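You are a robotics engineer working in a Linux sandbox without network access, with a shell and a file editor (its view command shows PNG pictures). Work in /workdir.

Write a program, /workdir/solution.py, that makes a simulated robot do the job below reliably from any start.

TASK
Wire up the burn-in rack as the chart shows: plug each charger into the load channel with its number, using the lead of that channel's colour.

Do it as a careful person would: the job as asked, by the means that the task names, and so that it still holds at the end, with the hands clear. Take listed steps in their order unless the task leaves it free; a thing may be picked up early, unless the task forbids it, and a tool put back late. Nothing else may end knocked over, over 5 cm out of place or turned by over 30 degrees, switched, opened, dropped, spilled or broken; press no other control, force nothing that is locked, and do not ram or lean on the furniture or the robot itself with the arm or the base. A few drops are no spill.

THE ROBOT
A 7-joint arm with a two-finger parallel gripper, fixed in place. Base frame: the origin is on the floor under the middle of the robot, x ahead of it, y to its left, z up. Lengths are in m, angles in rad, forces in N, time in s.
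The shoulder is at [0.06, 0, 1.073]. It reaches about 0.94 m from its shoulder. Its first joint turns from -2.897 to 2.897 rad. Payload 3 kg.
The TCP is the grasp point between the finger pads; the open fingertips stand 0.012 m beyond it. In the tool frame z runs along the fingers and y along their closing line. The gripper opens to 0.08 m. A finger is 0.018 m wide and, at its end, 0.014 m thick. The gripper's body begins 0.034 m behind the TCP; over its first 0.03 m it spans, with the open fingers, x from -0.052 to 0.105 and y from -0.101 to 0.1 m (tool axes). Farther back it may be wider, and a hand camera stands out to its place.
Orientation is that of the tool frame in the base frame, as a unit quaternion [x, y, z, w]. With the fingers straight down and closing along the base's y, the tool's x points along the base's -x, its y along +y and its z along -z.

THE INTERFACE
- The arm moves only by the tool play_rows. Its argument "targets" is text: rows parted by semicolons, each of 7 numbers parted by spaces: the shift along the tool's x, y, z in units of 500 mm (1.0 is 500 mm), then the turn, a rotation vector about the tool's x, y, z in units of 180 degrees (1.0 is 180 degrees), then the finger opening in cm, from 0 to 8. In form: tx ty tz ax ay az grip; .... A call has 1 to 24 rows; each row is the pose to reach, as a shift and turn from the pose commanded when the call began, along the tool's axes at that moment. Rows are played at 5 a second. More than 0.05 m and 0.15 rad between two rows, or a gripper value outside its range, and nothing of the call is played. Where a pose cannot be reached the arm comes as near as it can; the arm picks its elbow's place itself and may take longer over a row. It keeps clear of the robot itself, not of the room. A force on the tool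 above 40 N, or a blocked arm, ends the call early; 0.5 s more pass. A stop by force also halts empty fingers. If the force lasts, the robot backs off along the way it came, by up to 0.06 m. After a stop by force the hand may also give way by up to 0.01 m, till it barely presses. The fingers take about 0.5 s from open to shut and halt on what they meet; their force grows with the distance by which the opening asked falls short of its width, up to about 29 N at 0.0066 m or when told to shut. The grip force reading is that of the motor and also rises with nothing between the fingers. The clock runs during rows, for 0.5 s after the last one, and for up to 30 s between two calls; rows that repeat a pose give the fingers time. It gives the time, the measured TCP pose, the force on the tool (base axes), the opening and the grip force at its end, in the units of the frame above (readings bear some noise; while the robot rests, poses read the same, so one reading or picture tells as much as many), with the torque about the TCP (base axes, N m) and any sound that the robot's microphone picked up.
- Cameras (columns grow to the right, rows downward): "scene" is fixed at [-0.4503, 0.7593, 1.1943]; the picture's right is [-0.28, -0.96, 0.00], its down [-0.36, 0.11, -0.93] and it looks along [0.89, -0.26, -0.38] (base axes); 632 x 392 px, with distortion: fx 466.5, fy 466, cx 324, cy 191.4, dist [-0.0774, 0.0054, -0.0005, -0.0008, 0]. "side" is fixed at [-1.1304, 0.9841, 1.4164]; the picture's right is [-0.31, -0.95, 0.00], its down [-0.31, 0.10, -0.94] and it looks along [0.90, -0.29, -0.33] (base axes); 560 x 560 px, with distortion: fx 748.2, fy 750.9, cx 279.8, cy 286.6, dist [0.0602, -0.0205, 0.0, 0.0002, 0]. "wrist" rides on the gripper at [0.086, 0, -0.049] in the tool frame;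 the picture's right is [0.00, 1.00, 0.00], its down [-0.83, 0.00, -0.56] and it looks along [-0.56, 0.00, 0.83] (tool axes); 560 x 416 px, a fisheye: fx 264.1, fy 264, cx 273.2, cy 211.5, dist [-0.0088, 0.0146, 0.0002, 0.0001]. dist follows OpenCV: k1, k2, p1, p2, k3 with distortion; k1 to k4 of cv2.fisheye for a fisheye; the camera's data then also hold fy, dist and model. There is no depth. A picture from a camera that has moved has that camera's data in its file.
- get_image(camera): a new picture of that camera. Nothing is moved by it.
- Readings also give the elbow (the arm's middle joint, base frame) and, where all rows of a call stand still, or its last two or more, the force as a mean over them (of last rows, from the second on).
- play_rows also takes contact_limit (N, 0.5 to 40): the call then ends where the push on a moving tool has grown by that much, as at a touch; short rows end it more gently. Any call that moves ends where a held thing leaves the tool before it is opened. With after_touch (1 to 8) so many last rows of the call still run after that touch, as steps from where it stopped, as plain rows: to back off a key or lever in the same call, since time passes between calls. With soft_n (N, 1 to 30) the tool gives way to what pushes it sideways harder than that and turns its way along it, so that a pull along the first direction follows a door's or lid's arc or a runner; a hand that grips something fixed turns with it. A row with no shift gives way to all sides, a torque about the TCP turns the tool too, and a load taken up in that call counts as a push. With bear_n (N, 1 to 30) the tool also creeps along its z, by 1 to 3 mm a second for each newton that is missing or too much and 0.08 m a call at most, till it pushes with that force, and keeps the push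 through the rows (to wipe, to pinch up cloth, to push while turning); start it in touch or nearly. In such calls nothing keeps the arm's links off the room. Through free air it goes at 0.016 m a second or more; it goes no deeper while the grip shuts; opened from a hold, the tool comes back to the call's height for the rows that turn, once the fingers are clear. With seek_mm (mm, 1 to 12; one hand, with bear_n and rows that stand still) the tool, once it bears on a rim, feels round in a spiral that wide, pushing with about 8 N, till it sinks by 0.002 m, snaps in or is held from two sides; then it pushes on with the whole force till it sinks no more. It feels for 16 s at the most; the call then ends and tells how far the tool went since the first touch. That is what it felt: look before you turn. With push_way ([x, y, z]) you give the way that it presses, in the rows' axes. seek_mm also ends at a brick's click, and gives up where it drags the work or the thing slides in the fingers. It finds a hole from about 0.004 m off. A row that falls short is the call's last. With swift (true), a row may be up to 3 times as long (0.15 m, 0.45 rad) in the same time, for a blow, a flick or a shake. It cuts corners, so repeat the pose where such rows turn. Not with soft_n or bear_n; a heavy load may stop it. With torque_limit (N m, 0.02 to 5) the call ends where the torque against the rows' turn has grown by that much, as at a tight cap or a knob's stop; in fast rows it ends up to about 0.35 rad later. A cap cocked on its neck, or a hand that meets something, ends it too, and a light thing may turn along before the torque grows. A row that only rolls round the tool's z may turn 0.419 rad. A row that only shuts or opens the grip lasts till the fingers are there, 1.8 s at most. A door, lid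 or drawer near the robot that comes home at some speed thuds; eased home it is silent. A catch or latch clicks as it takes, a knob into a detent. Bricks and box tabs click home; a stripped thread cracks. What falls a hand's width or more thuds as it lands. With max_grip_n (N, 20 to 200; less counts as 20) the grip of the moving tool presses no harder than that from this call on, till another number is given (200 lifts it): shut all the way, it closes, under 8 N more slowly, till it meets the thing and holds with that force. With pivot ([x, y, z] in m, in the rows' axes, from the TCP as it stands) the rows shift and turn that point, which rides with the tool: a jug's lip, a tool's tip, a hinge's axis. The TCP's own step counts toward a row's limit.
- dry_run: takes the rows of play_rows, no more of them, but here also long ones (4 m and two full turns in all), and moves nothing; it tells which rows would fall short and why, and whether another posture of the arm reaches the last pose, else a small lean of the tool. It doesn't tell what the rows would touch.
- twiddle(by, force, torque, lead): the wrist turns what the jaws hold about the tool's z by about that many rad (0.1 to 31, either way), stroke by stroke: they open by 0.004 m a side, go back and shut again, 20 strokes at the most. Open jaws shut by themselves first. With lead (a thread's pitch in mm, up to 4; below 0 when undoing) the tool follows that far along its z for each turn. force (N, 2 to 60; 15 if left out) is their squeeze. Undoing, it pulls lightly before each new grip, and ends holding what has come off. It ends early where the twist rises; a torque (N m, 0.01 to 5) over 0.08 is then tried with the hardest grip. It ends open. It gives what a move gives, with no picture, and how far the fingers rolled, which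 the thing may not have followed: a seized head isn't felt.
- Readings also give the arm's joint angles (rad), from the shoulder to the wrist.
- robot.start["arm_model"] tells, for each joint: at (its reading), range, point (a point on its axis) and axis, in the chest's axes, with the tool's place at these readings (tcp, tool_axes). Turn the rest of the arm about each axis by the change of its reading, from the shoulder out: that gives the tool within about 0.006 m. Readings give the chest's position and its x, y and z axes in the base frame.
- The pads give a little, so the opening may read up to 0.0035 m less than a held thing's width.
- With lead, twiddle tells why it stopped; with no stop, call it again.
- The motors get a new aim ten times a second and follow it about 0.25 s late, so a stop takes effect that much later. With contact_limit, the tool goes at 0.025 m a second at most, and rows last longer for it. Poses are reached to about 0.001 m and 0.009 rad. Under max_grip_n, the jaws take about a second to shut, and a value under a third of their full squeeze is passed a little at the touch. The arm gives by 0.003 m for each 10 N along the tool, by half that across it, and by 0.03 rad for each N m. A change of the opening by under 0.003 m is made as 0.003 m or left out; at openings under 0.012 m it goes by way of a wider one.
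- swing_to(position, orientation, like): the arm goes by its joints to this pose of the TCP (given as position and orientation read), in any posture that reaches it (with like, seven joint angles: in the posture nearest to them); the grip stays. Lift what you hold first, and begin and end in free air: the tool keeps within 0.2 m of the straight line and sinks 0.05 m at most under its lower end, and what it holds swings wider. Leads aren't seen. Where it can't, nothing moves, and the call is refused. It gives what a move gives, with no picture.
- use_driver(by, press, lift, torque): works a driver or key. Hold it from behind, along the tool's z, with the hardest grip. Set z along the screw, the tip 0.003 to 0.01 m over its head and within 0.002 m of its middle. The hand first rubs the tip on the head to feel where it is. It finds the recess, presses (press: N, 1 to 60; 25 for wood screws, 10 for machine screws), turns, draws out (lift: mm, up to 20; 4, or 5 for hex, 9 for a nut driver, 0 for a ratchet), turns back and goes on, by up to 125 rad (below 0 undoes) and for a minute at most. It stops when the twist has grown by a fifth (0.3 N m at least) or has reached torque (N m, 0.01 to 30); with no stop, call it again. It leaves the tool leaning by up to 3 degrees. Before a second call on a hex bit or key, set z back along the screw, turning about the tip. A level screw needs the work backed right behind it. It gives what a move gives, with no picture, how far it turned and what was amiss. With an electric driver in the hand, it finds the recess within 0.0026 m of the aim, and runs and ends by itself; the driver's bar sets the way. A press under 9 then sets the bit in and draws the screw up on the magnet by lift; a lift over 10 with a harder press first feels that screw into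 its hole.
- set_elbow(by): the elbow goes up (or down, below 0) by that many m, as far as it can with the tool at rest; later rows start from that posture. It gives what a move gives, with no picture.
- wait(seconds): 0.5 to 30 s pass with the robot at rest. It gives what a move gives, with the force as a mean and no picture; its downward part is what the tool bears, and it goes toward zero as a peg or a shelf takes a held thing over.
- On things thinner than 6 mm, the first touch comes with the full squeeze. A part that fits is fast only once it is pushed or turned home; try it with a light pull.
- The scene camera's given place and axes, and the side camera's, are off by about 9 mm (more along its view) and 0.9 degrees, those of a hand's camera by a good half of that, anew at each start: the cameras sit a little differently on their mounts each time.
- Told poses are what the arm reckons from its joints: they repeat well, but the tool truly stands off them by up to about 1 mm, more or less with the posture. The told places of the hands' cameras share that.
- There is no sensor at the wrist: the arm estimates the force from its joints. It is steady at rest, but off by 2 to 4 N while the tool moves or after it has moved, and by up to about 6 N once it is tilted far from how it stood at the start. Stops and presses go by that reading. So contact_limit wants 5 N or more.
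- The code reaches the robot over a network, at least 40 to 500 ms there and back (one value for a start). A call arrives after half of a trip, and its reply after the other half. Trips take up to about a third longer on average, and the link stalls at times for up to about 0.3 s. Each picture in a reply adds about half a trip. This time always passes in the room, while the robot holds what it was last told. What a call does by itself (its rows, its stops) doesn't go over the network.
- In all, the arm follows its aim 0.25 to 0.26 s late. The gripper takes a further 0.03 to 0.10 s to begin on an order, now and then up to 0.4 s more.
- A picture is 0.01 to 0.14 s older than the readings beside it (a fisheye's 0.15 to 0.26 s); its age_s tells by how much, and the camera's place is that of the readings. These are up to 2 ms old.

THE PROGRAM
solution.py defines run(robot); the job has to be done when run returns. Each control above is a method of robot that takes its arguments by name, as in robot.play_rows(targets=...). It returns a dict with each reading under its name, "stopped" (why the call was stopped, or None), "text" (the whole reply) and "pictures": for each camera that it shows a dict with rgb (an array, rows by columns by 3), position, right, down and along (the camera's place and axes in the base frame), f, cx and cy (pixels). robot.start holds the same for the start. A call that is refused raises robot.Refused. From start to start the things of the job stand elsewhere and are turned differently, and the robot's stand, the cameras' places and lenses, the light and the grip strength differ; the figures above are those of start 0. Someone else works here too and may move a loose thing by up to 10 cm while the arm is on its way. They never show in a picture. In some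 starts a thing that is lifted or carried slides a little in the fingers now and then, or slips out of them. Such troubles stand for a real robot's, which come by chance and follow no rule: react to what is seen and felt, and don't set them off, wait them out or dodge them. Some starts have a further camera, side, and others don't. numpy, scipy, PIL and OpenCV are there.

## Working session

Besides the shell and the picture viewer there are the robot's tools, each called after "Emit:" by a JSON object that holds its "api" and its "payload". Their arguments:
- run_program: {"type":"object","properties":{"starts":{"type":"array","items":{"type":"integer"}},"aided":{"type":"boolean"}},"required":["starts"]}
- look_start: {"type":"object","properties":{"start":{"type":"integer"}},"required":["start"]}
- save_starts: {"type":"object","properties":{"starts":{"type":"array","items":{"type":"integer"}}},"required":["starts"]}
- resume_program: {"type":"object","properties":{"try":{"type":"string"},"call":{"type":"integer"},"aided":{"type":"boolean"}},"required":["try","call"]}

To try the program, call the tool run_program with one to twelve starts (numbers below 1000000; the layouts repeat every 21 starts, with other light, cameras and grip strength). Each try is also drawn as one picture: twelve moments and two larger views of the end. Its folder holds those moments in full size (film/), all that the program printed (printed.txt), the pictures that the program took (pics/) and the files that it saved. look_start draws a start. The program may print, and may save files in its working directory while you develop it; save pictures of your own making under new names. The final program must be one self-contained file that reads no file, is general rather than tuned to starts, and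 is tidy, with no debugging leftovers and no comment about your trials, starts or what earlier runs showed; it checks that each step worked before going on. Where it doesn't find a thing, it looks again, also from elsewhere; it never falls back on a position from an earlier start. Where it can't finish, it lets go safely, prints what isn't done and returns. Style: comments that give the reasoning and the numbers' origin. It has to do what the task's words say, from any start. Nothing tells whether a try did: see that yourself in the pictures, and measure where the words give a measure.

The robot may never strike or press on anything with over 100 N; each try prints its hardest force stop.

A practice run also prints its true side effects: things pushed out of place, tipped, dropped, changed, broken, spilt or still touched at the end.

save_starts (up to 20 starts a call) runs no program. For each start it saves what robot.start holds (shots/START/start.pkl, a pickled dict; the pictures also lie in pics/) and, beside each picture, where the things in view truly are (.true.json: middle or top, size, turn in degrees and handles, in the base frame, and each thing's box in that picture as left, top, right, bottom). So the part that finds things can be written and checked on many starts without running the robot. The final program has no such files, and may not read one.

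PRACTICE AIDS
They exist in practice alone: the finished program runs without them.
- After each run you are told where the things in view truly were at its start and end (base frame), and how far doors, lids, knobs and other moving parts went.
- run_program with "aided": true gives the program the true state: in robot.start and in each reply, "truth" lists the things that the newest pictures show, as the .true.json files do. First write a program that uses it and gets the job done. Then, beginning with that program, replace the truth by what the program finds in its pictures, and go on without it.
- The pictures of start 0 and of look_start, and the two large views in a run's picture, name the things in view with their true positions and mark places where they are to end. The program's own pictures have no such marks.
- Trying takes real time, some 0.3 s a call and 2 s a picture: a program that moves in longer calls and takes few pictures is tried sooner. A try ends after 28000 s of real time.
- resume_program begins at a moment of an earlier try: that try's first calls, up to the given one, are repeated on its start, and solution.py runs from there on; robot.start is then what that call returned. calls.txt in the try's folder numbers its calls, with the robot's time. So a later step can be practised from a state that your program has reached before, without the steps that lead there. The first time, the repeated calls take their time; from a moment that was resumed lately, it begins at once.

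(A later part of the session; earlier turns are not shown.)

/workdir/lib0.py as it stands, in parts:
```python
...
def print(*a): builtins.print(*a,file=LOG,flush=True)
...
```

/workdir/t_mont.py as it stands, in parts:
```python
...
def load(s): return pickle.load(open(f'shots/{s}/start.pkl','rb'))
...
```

```bash
cd /workdir && cat mont.py geo.py t_mont.py; ls runs runs/009* | head -60; cat shots/0/pics/*wrist*.true.json | head -80
```

```text
import sys,cv2,numpy as np,pickle
def rd(f):
    if f.endswith('.pkl'):
        d=pickle.load(open(f,'rb')); p=d['pictures'] if 'pictures' in d else {'w':d}
        return list(p.values())[0]['rgb'][:,:,::-1].copy()
    return cv2.imread(f)
def mont(ims,cols,out,names=None):
    h=max(i.shape[0] for i in ims);w=max(i.shape[1] for i in ims)
    rows=(len(ims)+cols-1)//cols
    M=np.zeros((rows*h,cols*w,3),np.uint8)
    for k,i in enumerate(ims):
        y,x=k//cols*h,k%cols*w
        M[y:y+i.shape[0],x:x+i.shape[1]]=i
        if names: cv2.putText(M,names[k],(x+3,y+14),0,0.5,(0,255,255),1)
    cv2.imwrite(out,M)
if __name__=='__main__':
    out,cols,sc=sys.argv[1],int(sys.argv[2]),float(sys.argv[3]); fs=sys.argv[4:]
    mont([cv2.resize(rd(f),None,fx=sc,fy=sc,interpolation=cv2.INTER_CUBIC if sc>1 else cv2.INTER_AREA) for f in fs],cols,out,[f.split('/')[-1] for f in fs])
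import numpy as np, cv2, pickle, json
def rays(p, uv):
    uv=np.asarray(uv,float).reshape(-1,1,2)
    K=np.array([[p['f'],0,p['cx']],[0,p.get('fy',p['f']),p['cy']],[0,0,1]])
    D=np.array(p['dist'],float)
    if p['model']=='fisheye': n=cv2.fisheye.undistortPoints(uv,K,D).reshape(-1,2)
    else: n=cv2.undistortPoints(uv,K,D).reshape(-1,2)
    R=np.array([p['right'],p['down'],p['along']])
    d=np.c_[n,np.ones(len(n))]@R
    return d/np.linalg.norm(d,axis=1)[:,None]
def onz(p,uv,z):
    d=rays(p,uv); o=np.array(p['position']); return o+d*((z-o[2])/d[:,2])[:,None]
def tri(obs):
    A=np.zeros((3,3));b=np.zeros(3)
    for p,uv in obs:
        d=rays(p,uv)[0];M=np.eye(3)-np.outer(d,d);A+=M;b+=M@np.array(p['position'])
    return np.linalg.solve(A,b)
import pickle,cv2,numpy as np,sys
def load(s): return pickle.load(open(f'shots/{s}/start.pkl','rb'))
if __name__=='__main__':
  for s in range(21):
    d=load(s); print(s,d['position'],d['orientation'],d['joint angles'],{k:(v['rgb'].shape,v['f'],v['position'].round(2).tolist()) for k,v in d['pictures'].items()}, d['chest position'])
  for g in range(0,21,6):
    ims=[]
    for s in range(g,min(g+6,21)):
        im=load(s)['pictures']['scene']['rgb'][:,:,::-1].copy()
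        im=cv2.resize(im,(640,400)); cv2.putText(im,str(s),(5,25),0,1,(0,0,255),2); ims.append(im)
    while len(ims)<6: ims.append(np.zeros_like(ims[0]))
    cv2.imwrite(f'v/scene{g}.png',np.vstack([np.hstack(ims[i:i+2]) for i in (0,2,4)]))
runs:
003_start0
004_start0
005_start0
006_start0
007_start0
008_start0
009_start0
010_start0

runs/009_start0:
calls.txt
film
film.png
green_end.pkl
green_ends.pkl
green_hang.pkl
green_hangs.pkl
green_mid.pkl
green_mids.pkl
green_turn.pkl
green_turns.pkl
greenbarrelplug_in.pkl
greenbarrelplug_near.pkl
greenflatplug_in.pkl
greenflatplug_near.pkl
log.txt
orange_end.pkl
orange_ends.pkl
orange_hang.pkl
orange_hangs.pkl
orange_mid.pkl
orange_mids.pkl
orange_turn.pkl
orange_turns.pkl
orangebarrelplug_in.pkl
orangebarrelplug_near.pkl
orangeflatplug_in.pkl
orangeflatplug_near.pkl
pics
printed.txt
red_end.pkl
red_ends.pkl
red_hang.pkl
red_hangs.pkl
red_mid.pkl
red_mids.pkl
red_turn.pkl
red_turns.pkl
redbarrelplug_in.pkl
redbarrelplug_near.pkl
redflatplug_in.pkl
redflatplug_near.pkl
solution.py
yellow_end.pkl
yellow_ends.pkl
yellow_hang.pkl
yellow_hangs.pkl
yellow_mid.pkl
yellow_mids.pkl
{"time_s": 0.0, "things": [{"name": "red lead", "centre": [0.182, 0.518, 0.742], "corners": [[0.231, 0.57, 0.745], [0.129, 0.506, 0.742], [0.142, 0.479, 0.742], [0.251, 0.536, 0.745]], "top_z": 0.745, "box": [481, -25, 550, 81]}, {"name": "red flat plug", "centre": [0.25, 0.582, 0.745], "size": [0.016, 0.009, 0.048], "yaw": -59.0, "tilt": 90, "foot_top_z": [0.74, 0.749], "box": [523, 54, 543, 89]}, {"name": "red barrel plug", "centre": [0.271, 0.548, 0.745], "size": [0.011, 0.011, 0.048], "yaw": -59.0, "tilt": 90, "foot_top_z": [0.74, 0.751], "box": [512, 60, 530, 94]}, {"name": "yellow lead", "centre": [0.147, 0.742, 0.742], "corners": [[0.185, 0.802, 0.745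], [0.147, 0.813, 0.745], [0.119, 0.694, 0.742], [0.145, 0.683, 0.742]], "top_z": 0.745}, {"name": "yellow flat plug", "centre": [0.154, 0.835, 0.745], "size": [0.016, 0.009, 0.048], "yaw": -17.0, "tilt": 90, "foot_top_z": [0.74, 0.749]}, {"name": "yellow barrel plug", "centre": [0.192, 0.824, 0.745], "size": [0.011, 0.011, 0.048], "yaw": -17.0, "tilt": 90, "foot_top_z": [0.74, 0.751]}, {"name": "green lead", "centre": [0.352, 0.425, 0.742], "corners": [[0.414, 0.46, 0.745], [0.385, 0.488, 0.745], [0.304, 0.395, 0.742], [0.329, 0.375, 0.742]], "top_z": 0.745, "box": [438, 69, 489, 148]}, {"name": "green flat plug", "centre": [0.401, 0.505, 0.745], "size": [0.016, 0.009, 0.048], "yaw": -44.0, "tilt": 90, "foot_top_z": [0.74, 0.749], "box": [483, 130, 497, 153]}, {"name": "green barrel plug", "centre": [0.43, 0.477, 0.745], "size": [0.011, 0.011, 0.048], "yaw": -44.0, "tilt": 90, "foot_top_z": [0.74, 0.751], "box": [470, 143, 482, 164]}, {"name": "blue lead", "centre": [0.124, 0.698, 0.744], "corners": [[0.192, 0.73, 0.746], [0.07, 0.704, 0.743], [0.073, 0.676, 0.742], [0.186, 0.698, 0.745]], "top_z": 0.746}, {"name": "blue flat plug", "centre": [0.214, 0.735, 0.745], "size": [0.016, 0.009, 0.048], "yaw": -77.0, "tilt": 88, "foot_top_z": [0.74, 0.75]}, {"name": "blue barrel plug", "centre": [0.207, 0.71, 0.745], "size": [0.011, 0.011, 0.048], "yaw": -62.0, "tilt": 90, "foot_top_z": [0.74, 0.751]}, {"name": "orange lead", "centre": [0.516, 0.226, 0.742], "corners": [[0.547, 0.29, 0.745], [0.507, 0.297, 0.745], [0.494, 0.175, 0.742], [0.522, 0.168, 0.742]], "top_z": 0.745, "box": [302, 175, 382, 209]}, {"name": "orange flat plug", "centre": [0.511, 0.32, 0.745], "size": [0.016, 0.009, 0.048], "yaw": -10.0, "tilt": 90, "foot_top_z": [0.74, 0.749], "box": [381, 184, 407, 196]},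 {"name": "orange barrel plug", "centre": [0.551, 0.313, 0.745], "size": [0.011, 0.011, 0.048], "yaw": -10.0, "tilt": 90, "foot_top_z": [0.74, 0.751], "box": [373, 205, 397, 215]}, {"name": "white lead", "centre": [0.297, 0.492, 0.742], "corners": [[0.359, 0.528, 0.745], [0.33, 0.556, 0.745], [0.249, 0.462, 0.742], [0.274, 0.442, 0.742]], "top_z": 0.745, "box": [473, 44, 520, 126]}]}
```

```bash
cd /workdir && cat solution.py | tail -30; cat runs/009_start0/solution.py | tail -40; python3 mont.py v/a.png 2 1.3 runs/003_start0/e00.pkl runs/003_start0/e01.pkl runs/003_start0/e02.pkl runs/003_start0/e04.pkl; tail -30 runs/003_start0/solution.py
```

```text
    R=tool_R(F[2],tilt); u=(k-3.5)*0.062; n=fr((0,0,F[2]),(0,1,0))
    P=fr(F,(u,-0.028,z+dz)); a.move(P,R,hold=2); a.move(P,R,hold=2); say(a,'near',F); tr(a,name,F,name.replace(' ','')+'_near')
    rel(a,n*0.011,6,3); say(a,'push',F)
    if inv(F,a.p)[1]>-0.022: rel(a,n*0.006,3,3); say(a,'push',F)
    else:
        rel(a,-n*0.009,3,1); rel(a,n*0,1,5,bear_n=22,seek_mm=4,push_way=list(a.R.T@n)); say(a,'seek',F)
    rel(a,-n*0.004,1,1); a.grip=2.6; rel(a,n*0,1,3); say(a,'open',F)
    rel(a,Z*0.06-n*0.0,3,1); say(a,'up',F); tr(a,name,F,name.replace(' ','')+'_in')
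def fixdir(r,col,kind):
    t=dict(thing(r,col+' '+kind+' plug')); L=thing(r,col+' lead'); h=np.radians(t['yaw']+90)
    if (np.array(t['centre'])-L['centre'])[:2]@[np.cos(h),np.sin(h)]<0: t['yaw']+=180
    return t
def turn_to(a,p,h,tilt,h0):
    n=int(abs(h-h0)/2.5)+1; p0=a.p
    for i in range(1,n+1): a.move(p0+(p-p0)*i/n,tool_R(h0+(h-h0)*i/n,tilt))
def run(robot):
    a=Arm(robot); r=robot.start; H=BANK[2]
    a.move(a.p+Z*0.05); a.move(fr(BANK,(0.19,-0.1,0.93)),tool_R(H),hold=2); r=a.snap('x0')
    t=fixdir(r,'orange','flat'); print(t)
    tf=0.2
    h=np.radians(t['yaw']+90); t['yaw']=np.degrees((h+np.pi)%(2*np.pi)-np.pi+0.35)-90
    c,h=pick(a,t,tilt=tf,back=0.002,w=3.2); dz=c[2]-0.7445
    a.move(c+Z*0.06,hold=1); tr(a,'orange flat plug',BANK,'x1'); a.move(fr(BANK,(0.093,-0.04,0.851+dz)),tool_R(H,tf))
    insert(a,RACK,5,0.8511,tf,dz,'orange flat plug')
    a.move(fr(BANK,(0.19,-0.1,0.93)),tool_R(H),hold=2)
    # probe the hand against the bare table and the bank's top, right of the leads
    a.grip=0
    for tilt in (0,0.3,0.45,0.6,0.75):
        a.move(fr(BANK,(0.32,0.04,0.85)),tool_R(H,tilt),hold=1); a.move(fr(BANK,(0.32,0.04,0.80)),hold=1)
        rel(a,-Z*0.055,22,contact_limit=6); say(a,'table tilt %.2f'%tilt); rel(a,Z*0.04,1,1)
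    ex=[l[:150] for l in r['text'].split('\n') if l.split(':')[0] not in ('time','position','orientation','wrist_force','mean force','ft_torque','grip_width','finger_force','joint angles','elbow','chest position','chest axes',"joints allow a turn about the tool's z of")]
    print(tag,(inv(F,a.p)*1000).round(1),'F',inv((0,0,F[2]),f).round(1),'w',r['grip_width'],*ex)
def tr(a,name,F,snap):
    r=a.snap(snap); t=thing(r,name); print('   true',(inv(F,t['centre'])*1000).round(1),t['tilt'],t['yaw'],t['foot_top_z'])
def insert(a,F,k,z,tilt,dz,name):
    R=tool_R(F[2],tilt); u=(k-3.5)*0.062; n=fr((0,0,F[2]),(0,1,0))
    P=fr(F,(u,-0.028,z+dz)); a.move(P,R,hold=2); a.move(P,R,hold=2); say(a,'near',F); tr(a,name,F,name.replace(' ','')+'_near')
    rel(a,n*0.011,6,3); say(a,'push',F)
    if inv(F,a.p)[1]>-0.022: rel(a,n*0.006,3,3); say(a,'push',F)
    else:
        rel(a,-n*0.009,3,1); rel(a,n*0,1,5,bear_n=22,seek_mm=4,push_way=list(a.R.T@n)); say(a,'seek',F)
    rel(a,-n*0.004,1,1); a.grip=2.6; rel(a,n*0,1,3); say(a,'open',F)
    rel(a,Z*0.06-n*0.0,3,1); say(a,'up',F); tr(a,name,F,name.replace(' ','')+'_in')
def fixdir(r,col,kind):
    t=dict(thing(r,col+' '+kind+' plug')); L=thing(r,col+' lead'); h=np.radians(t['yaw']+90)
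    if (np.array(t['centre'])-L['centre'])[:2]@[np.cos(h),np.sin(h)]<0: t['yaw']+=180
    return t
def turn_to(a,p,h,tilt,h0):
    n=int(abs(h-h0)/2.5)+1; p0=a.p
    for i in range(1,n+1): a.move(p0+(p-p0)*i/n,tool_R(h0+(h-h0)*i/n,tilt))
def run(robot):
    a=Arm(robot); r=robot.start; H=BANK[2]
    for col,k,tb,tf in [('red',0,0.0,0.3),('green',2,0.0,0.2),('yellow',1,0.0,0.3),('orange',4,0.0,0.1)]:
        u=(k-3.5)*0.062; print('=====',col)
        c,h=pick(a,fixdir(r,col,'flat'),tilt=tf,back=0.002); dz=c[2]-0.7445
        q=inv(BANK,a.p)
        a.move(fr(BANK,(q[0],q[1]-0.02,1.07)),step=0.025); a.move(fr(BANK,(u,-0.15,1.07)),tool_R(H,tf),hold=3,step=0.025); a.snap(col+'_hangs','scene'); tr(a,col+' barrel plug',BANK,col+'_hang')
        a.move(fr(BANK,(u,-0.13,1.0)),step=0.02)
        a.move(fr(BANK,(u,0.04,0.87)),step=0.02); say(a,'carry')
        insert(a,RACK,k,0.8511,tf,dz,col+' flat plug')
        a.move(fr(BANK,(u,-0.1,0.93)),tool_R(H),hold=2); r=a.snap(col+'_mid'); a.snap(col+'_mids','scene')
        t=fixdir(r,col,'barrel'); print(inv(BANK,t['centre']).round(3),t)
        hb=(np.radians(t['yaw']+90)-H+np.radians(130))%(2*np.pi)-np.radians(130); print('heading',np.degrees(hb))
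        if inv(BANK,t['centre'])[1]>-0.11: continue
        c=np.array(t['centre']); turn_to(a,np.array([c[0],c[1],0.87]),H+hb,tb,H)
        c,h=pick(a,t,tilt=tb,back=0.002,w=2.2); dz=c[2]-0.7455
        a.move(fr(BANK,(u,-0.12,0.85))); turn_to(a,fr(BANK,(u,-0.06,0.85)),H,tb,H+hb); say(a,'turned'); a.snap(col+'_turn'); a.snap(col+'_turns','scene')
        a.move(fr(BANK,(u,-0.04,0.771+dz)),step=0.02); say(a,'carry')
        insert(a,BANK,k,0.771,tb,dz,col+' barrel plug')
        a.move(fr(BANK,(u,-0.1,0.93)),tool_R(H),hold=2); r=a.snap(col+'_end'); a.snap(col+'_ends','scene')
    def rows(s,rows,**k):
        t=';'.join(' '.join('%.5f'%v for v in list(np.array(r[0])/0.5)+list(np.array(r[1])/np.pi)+[r[2]]) for r in rows)
        s.last=s.r.play_rows(targets=t,**k); return s.last
    def move(s,p,R=None,grip=None,step=0.04,turn=0.13,hold=0,**k):
        if grip is not None: s.grip=grip
        for _ in range(6):
            R0=s.R; R1=R0 if R is None else R
            d=R0.T@(np.array(p)-s.p); w=Rot.from_matrix(R0.T@R1).as_rotvec()
            n=int(max(1,np.ceil(np.linalg.norm(d)/step),np.ceil(np.linalg.norm(w)/turn)))
            m=min(n,24-hold)
            s.rows([(d*i/n,w*i/n,s.grip) for i in list(range(1,m+1))+[m]*hold],**k)
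            if m==n or s.last['stopped']: break
        return s.last
    def snap(s,name,cam='wrist'):
        r=s.r.get_image(camera=cam)
        pickle.dump(r,open(name+'.pkl','wb'))
        return r
def run(robot):
    a=Arm(robot)
    print(robot.start.keys(), [m for m in dir(robot) if not m.startswith('_')])
    L1=np.array([0.29,0.705,0]);L8=np.array([0.58,0.381,0])
    u=(L8-L1)/np.linalg.norm(L8-L1); n=np.cross(Z,u); h=np.arctan2(n[1],n[0])
    i=0
    for (s,b,z,t,dh) in [(0.21,0.15,1.05,0,0),(0.21,0.15,1.0,-0.5,0),(0.21,0.08,0.92,0,0),(0.06,0.08,0.92,0,0),(0.06,0.06,0.87,0,0),(0.06,0.07,0.80,0,0),(0.12,0.07,0.80,0,0),(0.12,0.09,0.80,-0.3,0),(0.12,0.14,0.78,-0.3,0),(0.12,0.14,0.9,0,0),(0.36,0.08,0.92,0,0)]:
        t0=time.time()
        r=a.move(L1+u*s-n*b+Z*z,tool_R(h+dh,t),hold=2)
        t1=time.time()
        print(r['text'],r['pictures'].keys(),r.keys())
        r=a.snap('e%02d'%i); i+=1
        print(t1-t0,time.time()-t1, r['text'])
```

View /workdir/v/a.png

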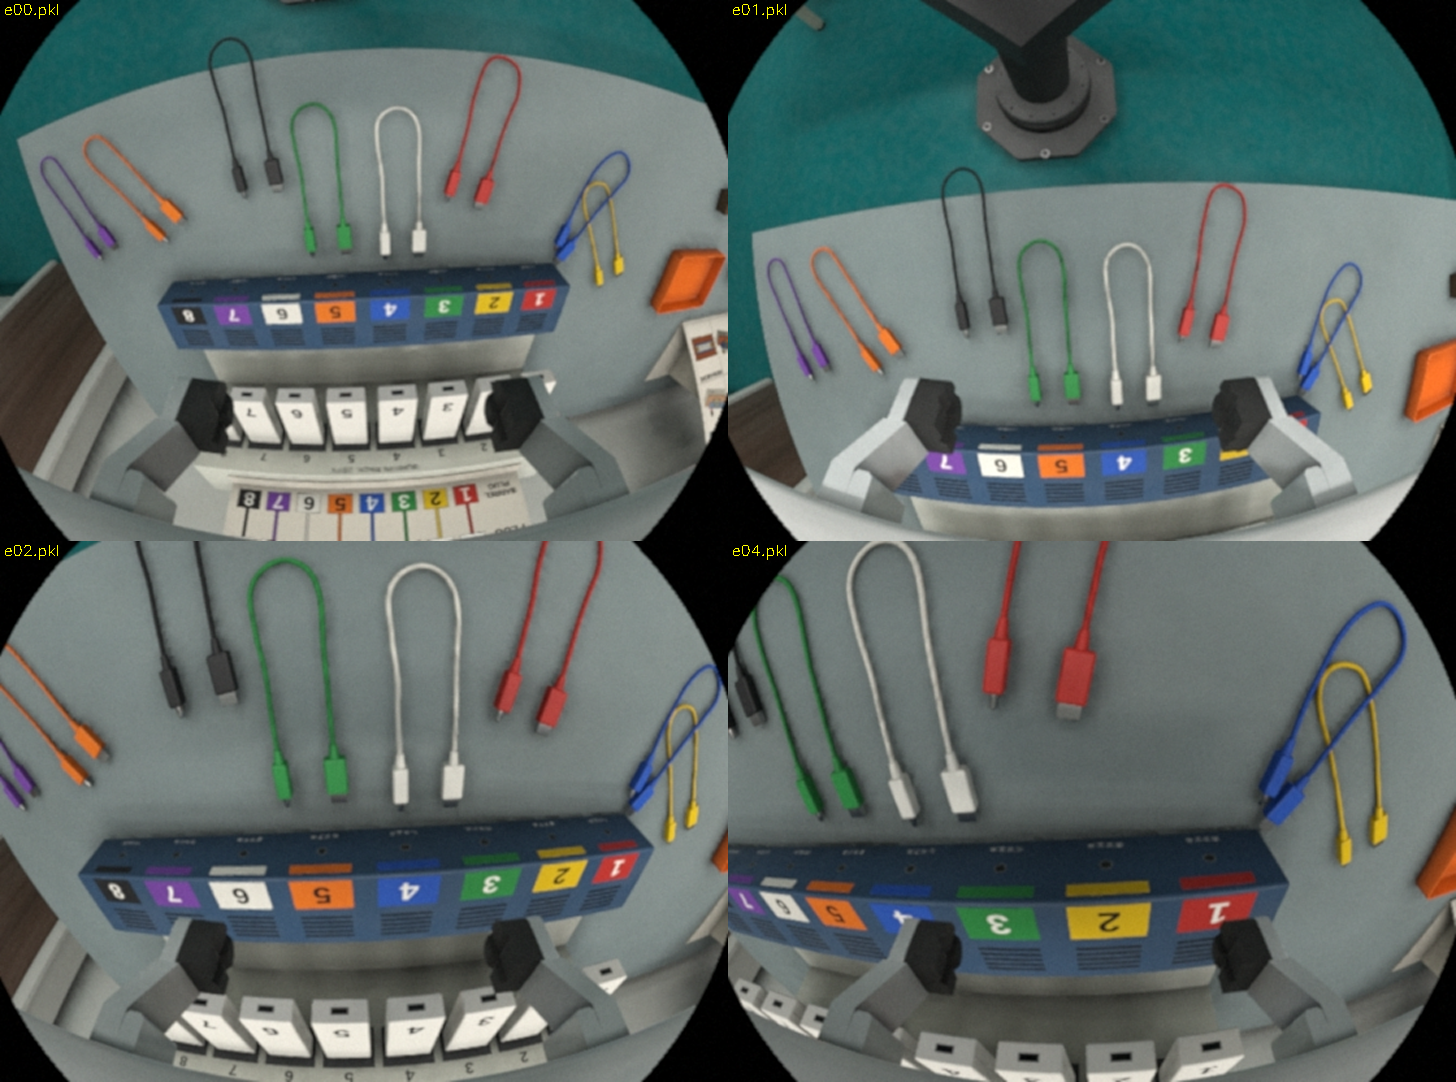

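View /workdir/start0/pics/000_scene.png

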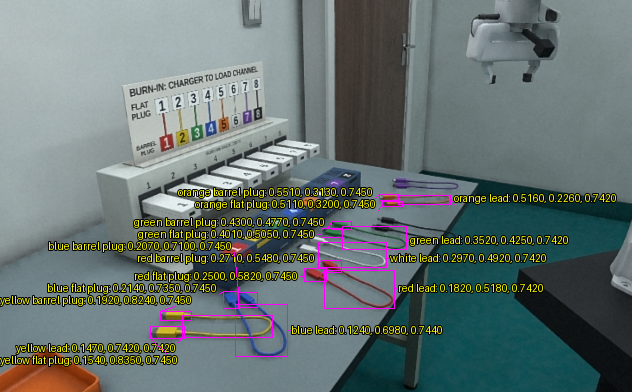

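```bash
cd /workdir && python3 -c "
from t_mont import load
import pickle,numpy as np
B=pickle.load(open('banks.pkl','rb'))
for s in range(21):
    d=load(s); print(s,d['position'],d['orientation'],d['chest position'],np.round(B[s],2),list(d['pictures']))
print(d['arm_model']); print(d.keys())
"; python3 mont.py v/a.png 3 1.0 runs/009_start0/greenflatplug_near.pkl runs/009_start0/greenbarrelplug_near.pkl runs/009_start0/green_hang.pkl runs/009_start0/green_mid.pkl runs/009_start0/green_turn.pkl runs/009_start0/orange_end.pkl
```

```text
0 [0.3942, 0.1174, 1.0567] [-0.002, 1.0, 0.0, 0.001] [0.0002, -0.0, 1.073] [0.4  0.55 0.73] ['scene', 'wrist', 'side']
1 [0.2225, 0.3933, 1.0263] [0.001, 1.0, 0.0, 0.001] [-0.0002, -0.0, 1.073] [0.73 0.22 0.  ] ['scene', 'wrist', 'side']
2 [-0.0112, 0.3805, 1.0103] [-0.001, 1.0, 0.0, 0.0] [-0.0, -0.0001, 1.073] [0.24 0.61 0.81] ['scene', 'wrist', 'side']
3 [0.4752, 0.1231, 1.015] [0.0, 1.0, 0.0, 0.0] [-0.0, -0.0001, 1.0729] [0.63 0.15 6.26] ['scene', 'wrist', 'side']
4 [0.1626, 0.3479, 1.092] [0.0, 1.0, 0.0, 0.0] [0.0, -0.0, 1.0732] [0.35 0.54 0.76] ['scene', 'wrist', 'side']
5 [0.378, 0.3046, 1.0446] [0.0, 1.0, 0.0, 0.001] [-0.0001, -0.0, 1.073] [0.37 0.56 0.76] ['scene', 'wrist', 'side']
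6 [0.2349, 0.3182, 1.0202] [0.0, 1.0, 0.0, 0.0] [0.0001, 0.0001, 1.0729] [0.33 0.52 0.76] ['scene', 'wrist', 'side']
7 [0.0867, 0.4469, 1.0985] [0.0, 1.0, 0.0, 0.0] [-0.0, -0.0001, 1.0729] [0.41 0.58 0.76] ['scene', 'wrist', 'side']
8 [0.4269, 0.0807, 1.0395] [0.0, 1.0, 0.0, 0.0] [-0.0001, 0.0001, 1.0728] [0.42 0.47 0.79] ['scene', 'wrist', 'side']
9 [0.2773, 0.3704, 1.0289] [0.0, 1.0, 0.0, 0.0] [0.0, -0.0001, 1.073] [0.6  0.3  0.03] ['scene', 'wrist', 'side']
10 [-0.0246, 0.4098, 1.0543] [-0.001, 1.0, -0.001, 0.0] [0.0, -0.0002, 1.073] [0.4  0.51 0.79] ['scene', 'wrist', 'side']
11 [0.1765, 0.4676, 1.0818] [0.0, 1.0, 0.0, 0.0] [-0.0, -0.0, 1.073] [0.4  0.56 0.79] ['scene', 'wrist', 'side']
12 [0.1691, 0.4644, 1.1037] [0.0, 1.0, 0.001, 0.0] [-0.0001, -0.0, 1.0731] [0.34 0.57 0.76] ['scene', 'wrist', 'side']
13 [0.4596, 0.2407, 1.0097] [-0.001, 1.0, -0.001, -0.001] [0.0, -0.0001, 1.073] [0.31 0.61 0.81] ['scene', 'wrist', 'side']
14 [0.429, 0.2527, 1.0775] [-0.001, 1.0, 0.0, 0.0] [0.0001, 0.0, 1.0729] [0.3  0.54 0.76] ['scene', 'wrist', 'side']
15 [0.0776, 0.4805, 1.0451] [0.0, 1.0, 0.0, 0.0] [-0.0, 0.0, 1.073] [0.3  0.55 0.79] ['scene', 'wrist', 'side']
16 [-0.1432, 0.4638, 1.0447] [0.0, 1.0, 0.0, 0.0] [0.0001, 0.0002, 1.0733] [0.37 0.52 0.79] ['scene', 'wrist', 'side']
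17 [0.1164, 0.3611, 1.0213] [0.0, 1.0, 0.0, 0.0] [0.0001, -0.0, 1.0728] [0.47 0.52 0.81] ['scene', 'wrist', 'side']
18 [0.3927, 0.0873, 1.023] [0.001, 1.0, 0.0, -0.001] [-0.0, 0.0001, 1.0729] [0.65 0.26 0.79] ['scene', 'wrist', 'side']
19 [0.3629, 0.4261, 1.0174] [0.0, 1.0, 0.0, 0.0] [-0.0, 0.0, 1.073] [0.6  0.23 6.26] ['scene', 'wrist', 'side']
20 [0.5087, 0.1876, 1.0457] [0.0, 1.0, 0.0, 0.0] [-0.0, 0.0, 1.073] [ 0.64 -0.35  5.47] ['scene', 'wrist', 'side']
{'at': [0.39392, -0.15202, 0.00209, 2.31326, 0.00035, 0.98053, 0.39532], 'range': [[-2.86234, 2.86234], [-1.72788, 1.72788], [-2.86234, 2.86234], [0.10472, 3.03687], [-2.86234, 2.86234], [-0.57596, 3.12414], [-3.64774, 2.07694]], 'point': [[0.06, 0.0, 0.0], [0.06, 0.0, 0.0], [0.0158, -0.0184, 0.3124], [0.0911, 0.0131, 0.3248], [0.4277, 0.1538, 0.1796], [0.4277, 0.1538, 0.1796], [0.5089, 0.1877, 0.0725]], 'axis': [[0.0, 0.0, 1.0], [-0.3839, 0.9234, 0.0], [-0.1398, -0.0581, 0.9885], [-0.3857, 0.9226, -0.0003], [0.7664, 0.3202, -0.5568], [-0.3855, 0.9227, 0.0], [-0.0002, -0.0001, -1.0]], 'slides': [False, False, False, False, False, False, False], 'tcp': [0.5089, 0.1877, -0.0275], 'tool_axes': [[-1.0, -0.0005, 0.0002], [-0.0005, 1.0, -0.0001], [-0.0002, -0.0001, -1.0]]}
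dict_keys(['stopped', 'text', 'time', 'position', 'orientation', 'wrist_force', 'ft_torque', 'grip_width', 'finger_force', 'joint angles', 'elbow', 'chest position', 'chest axes', 'pictures', 'arm_model'])
```

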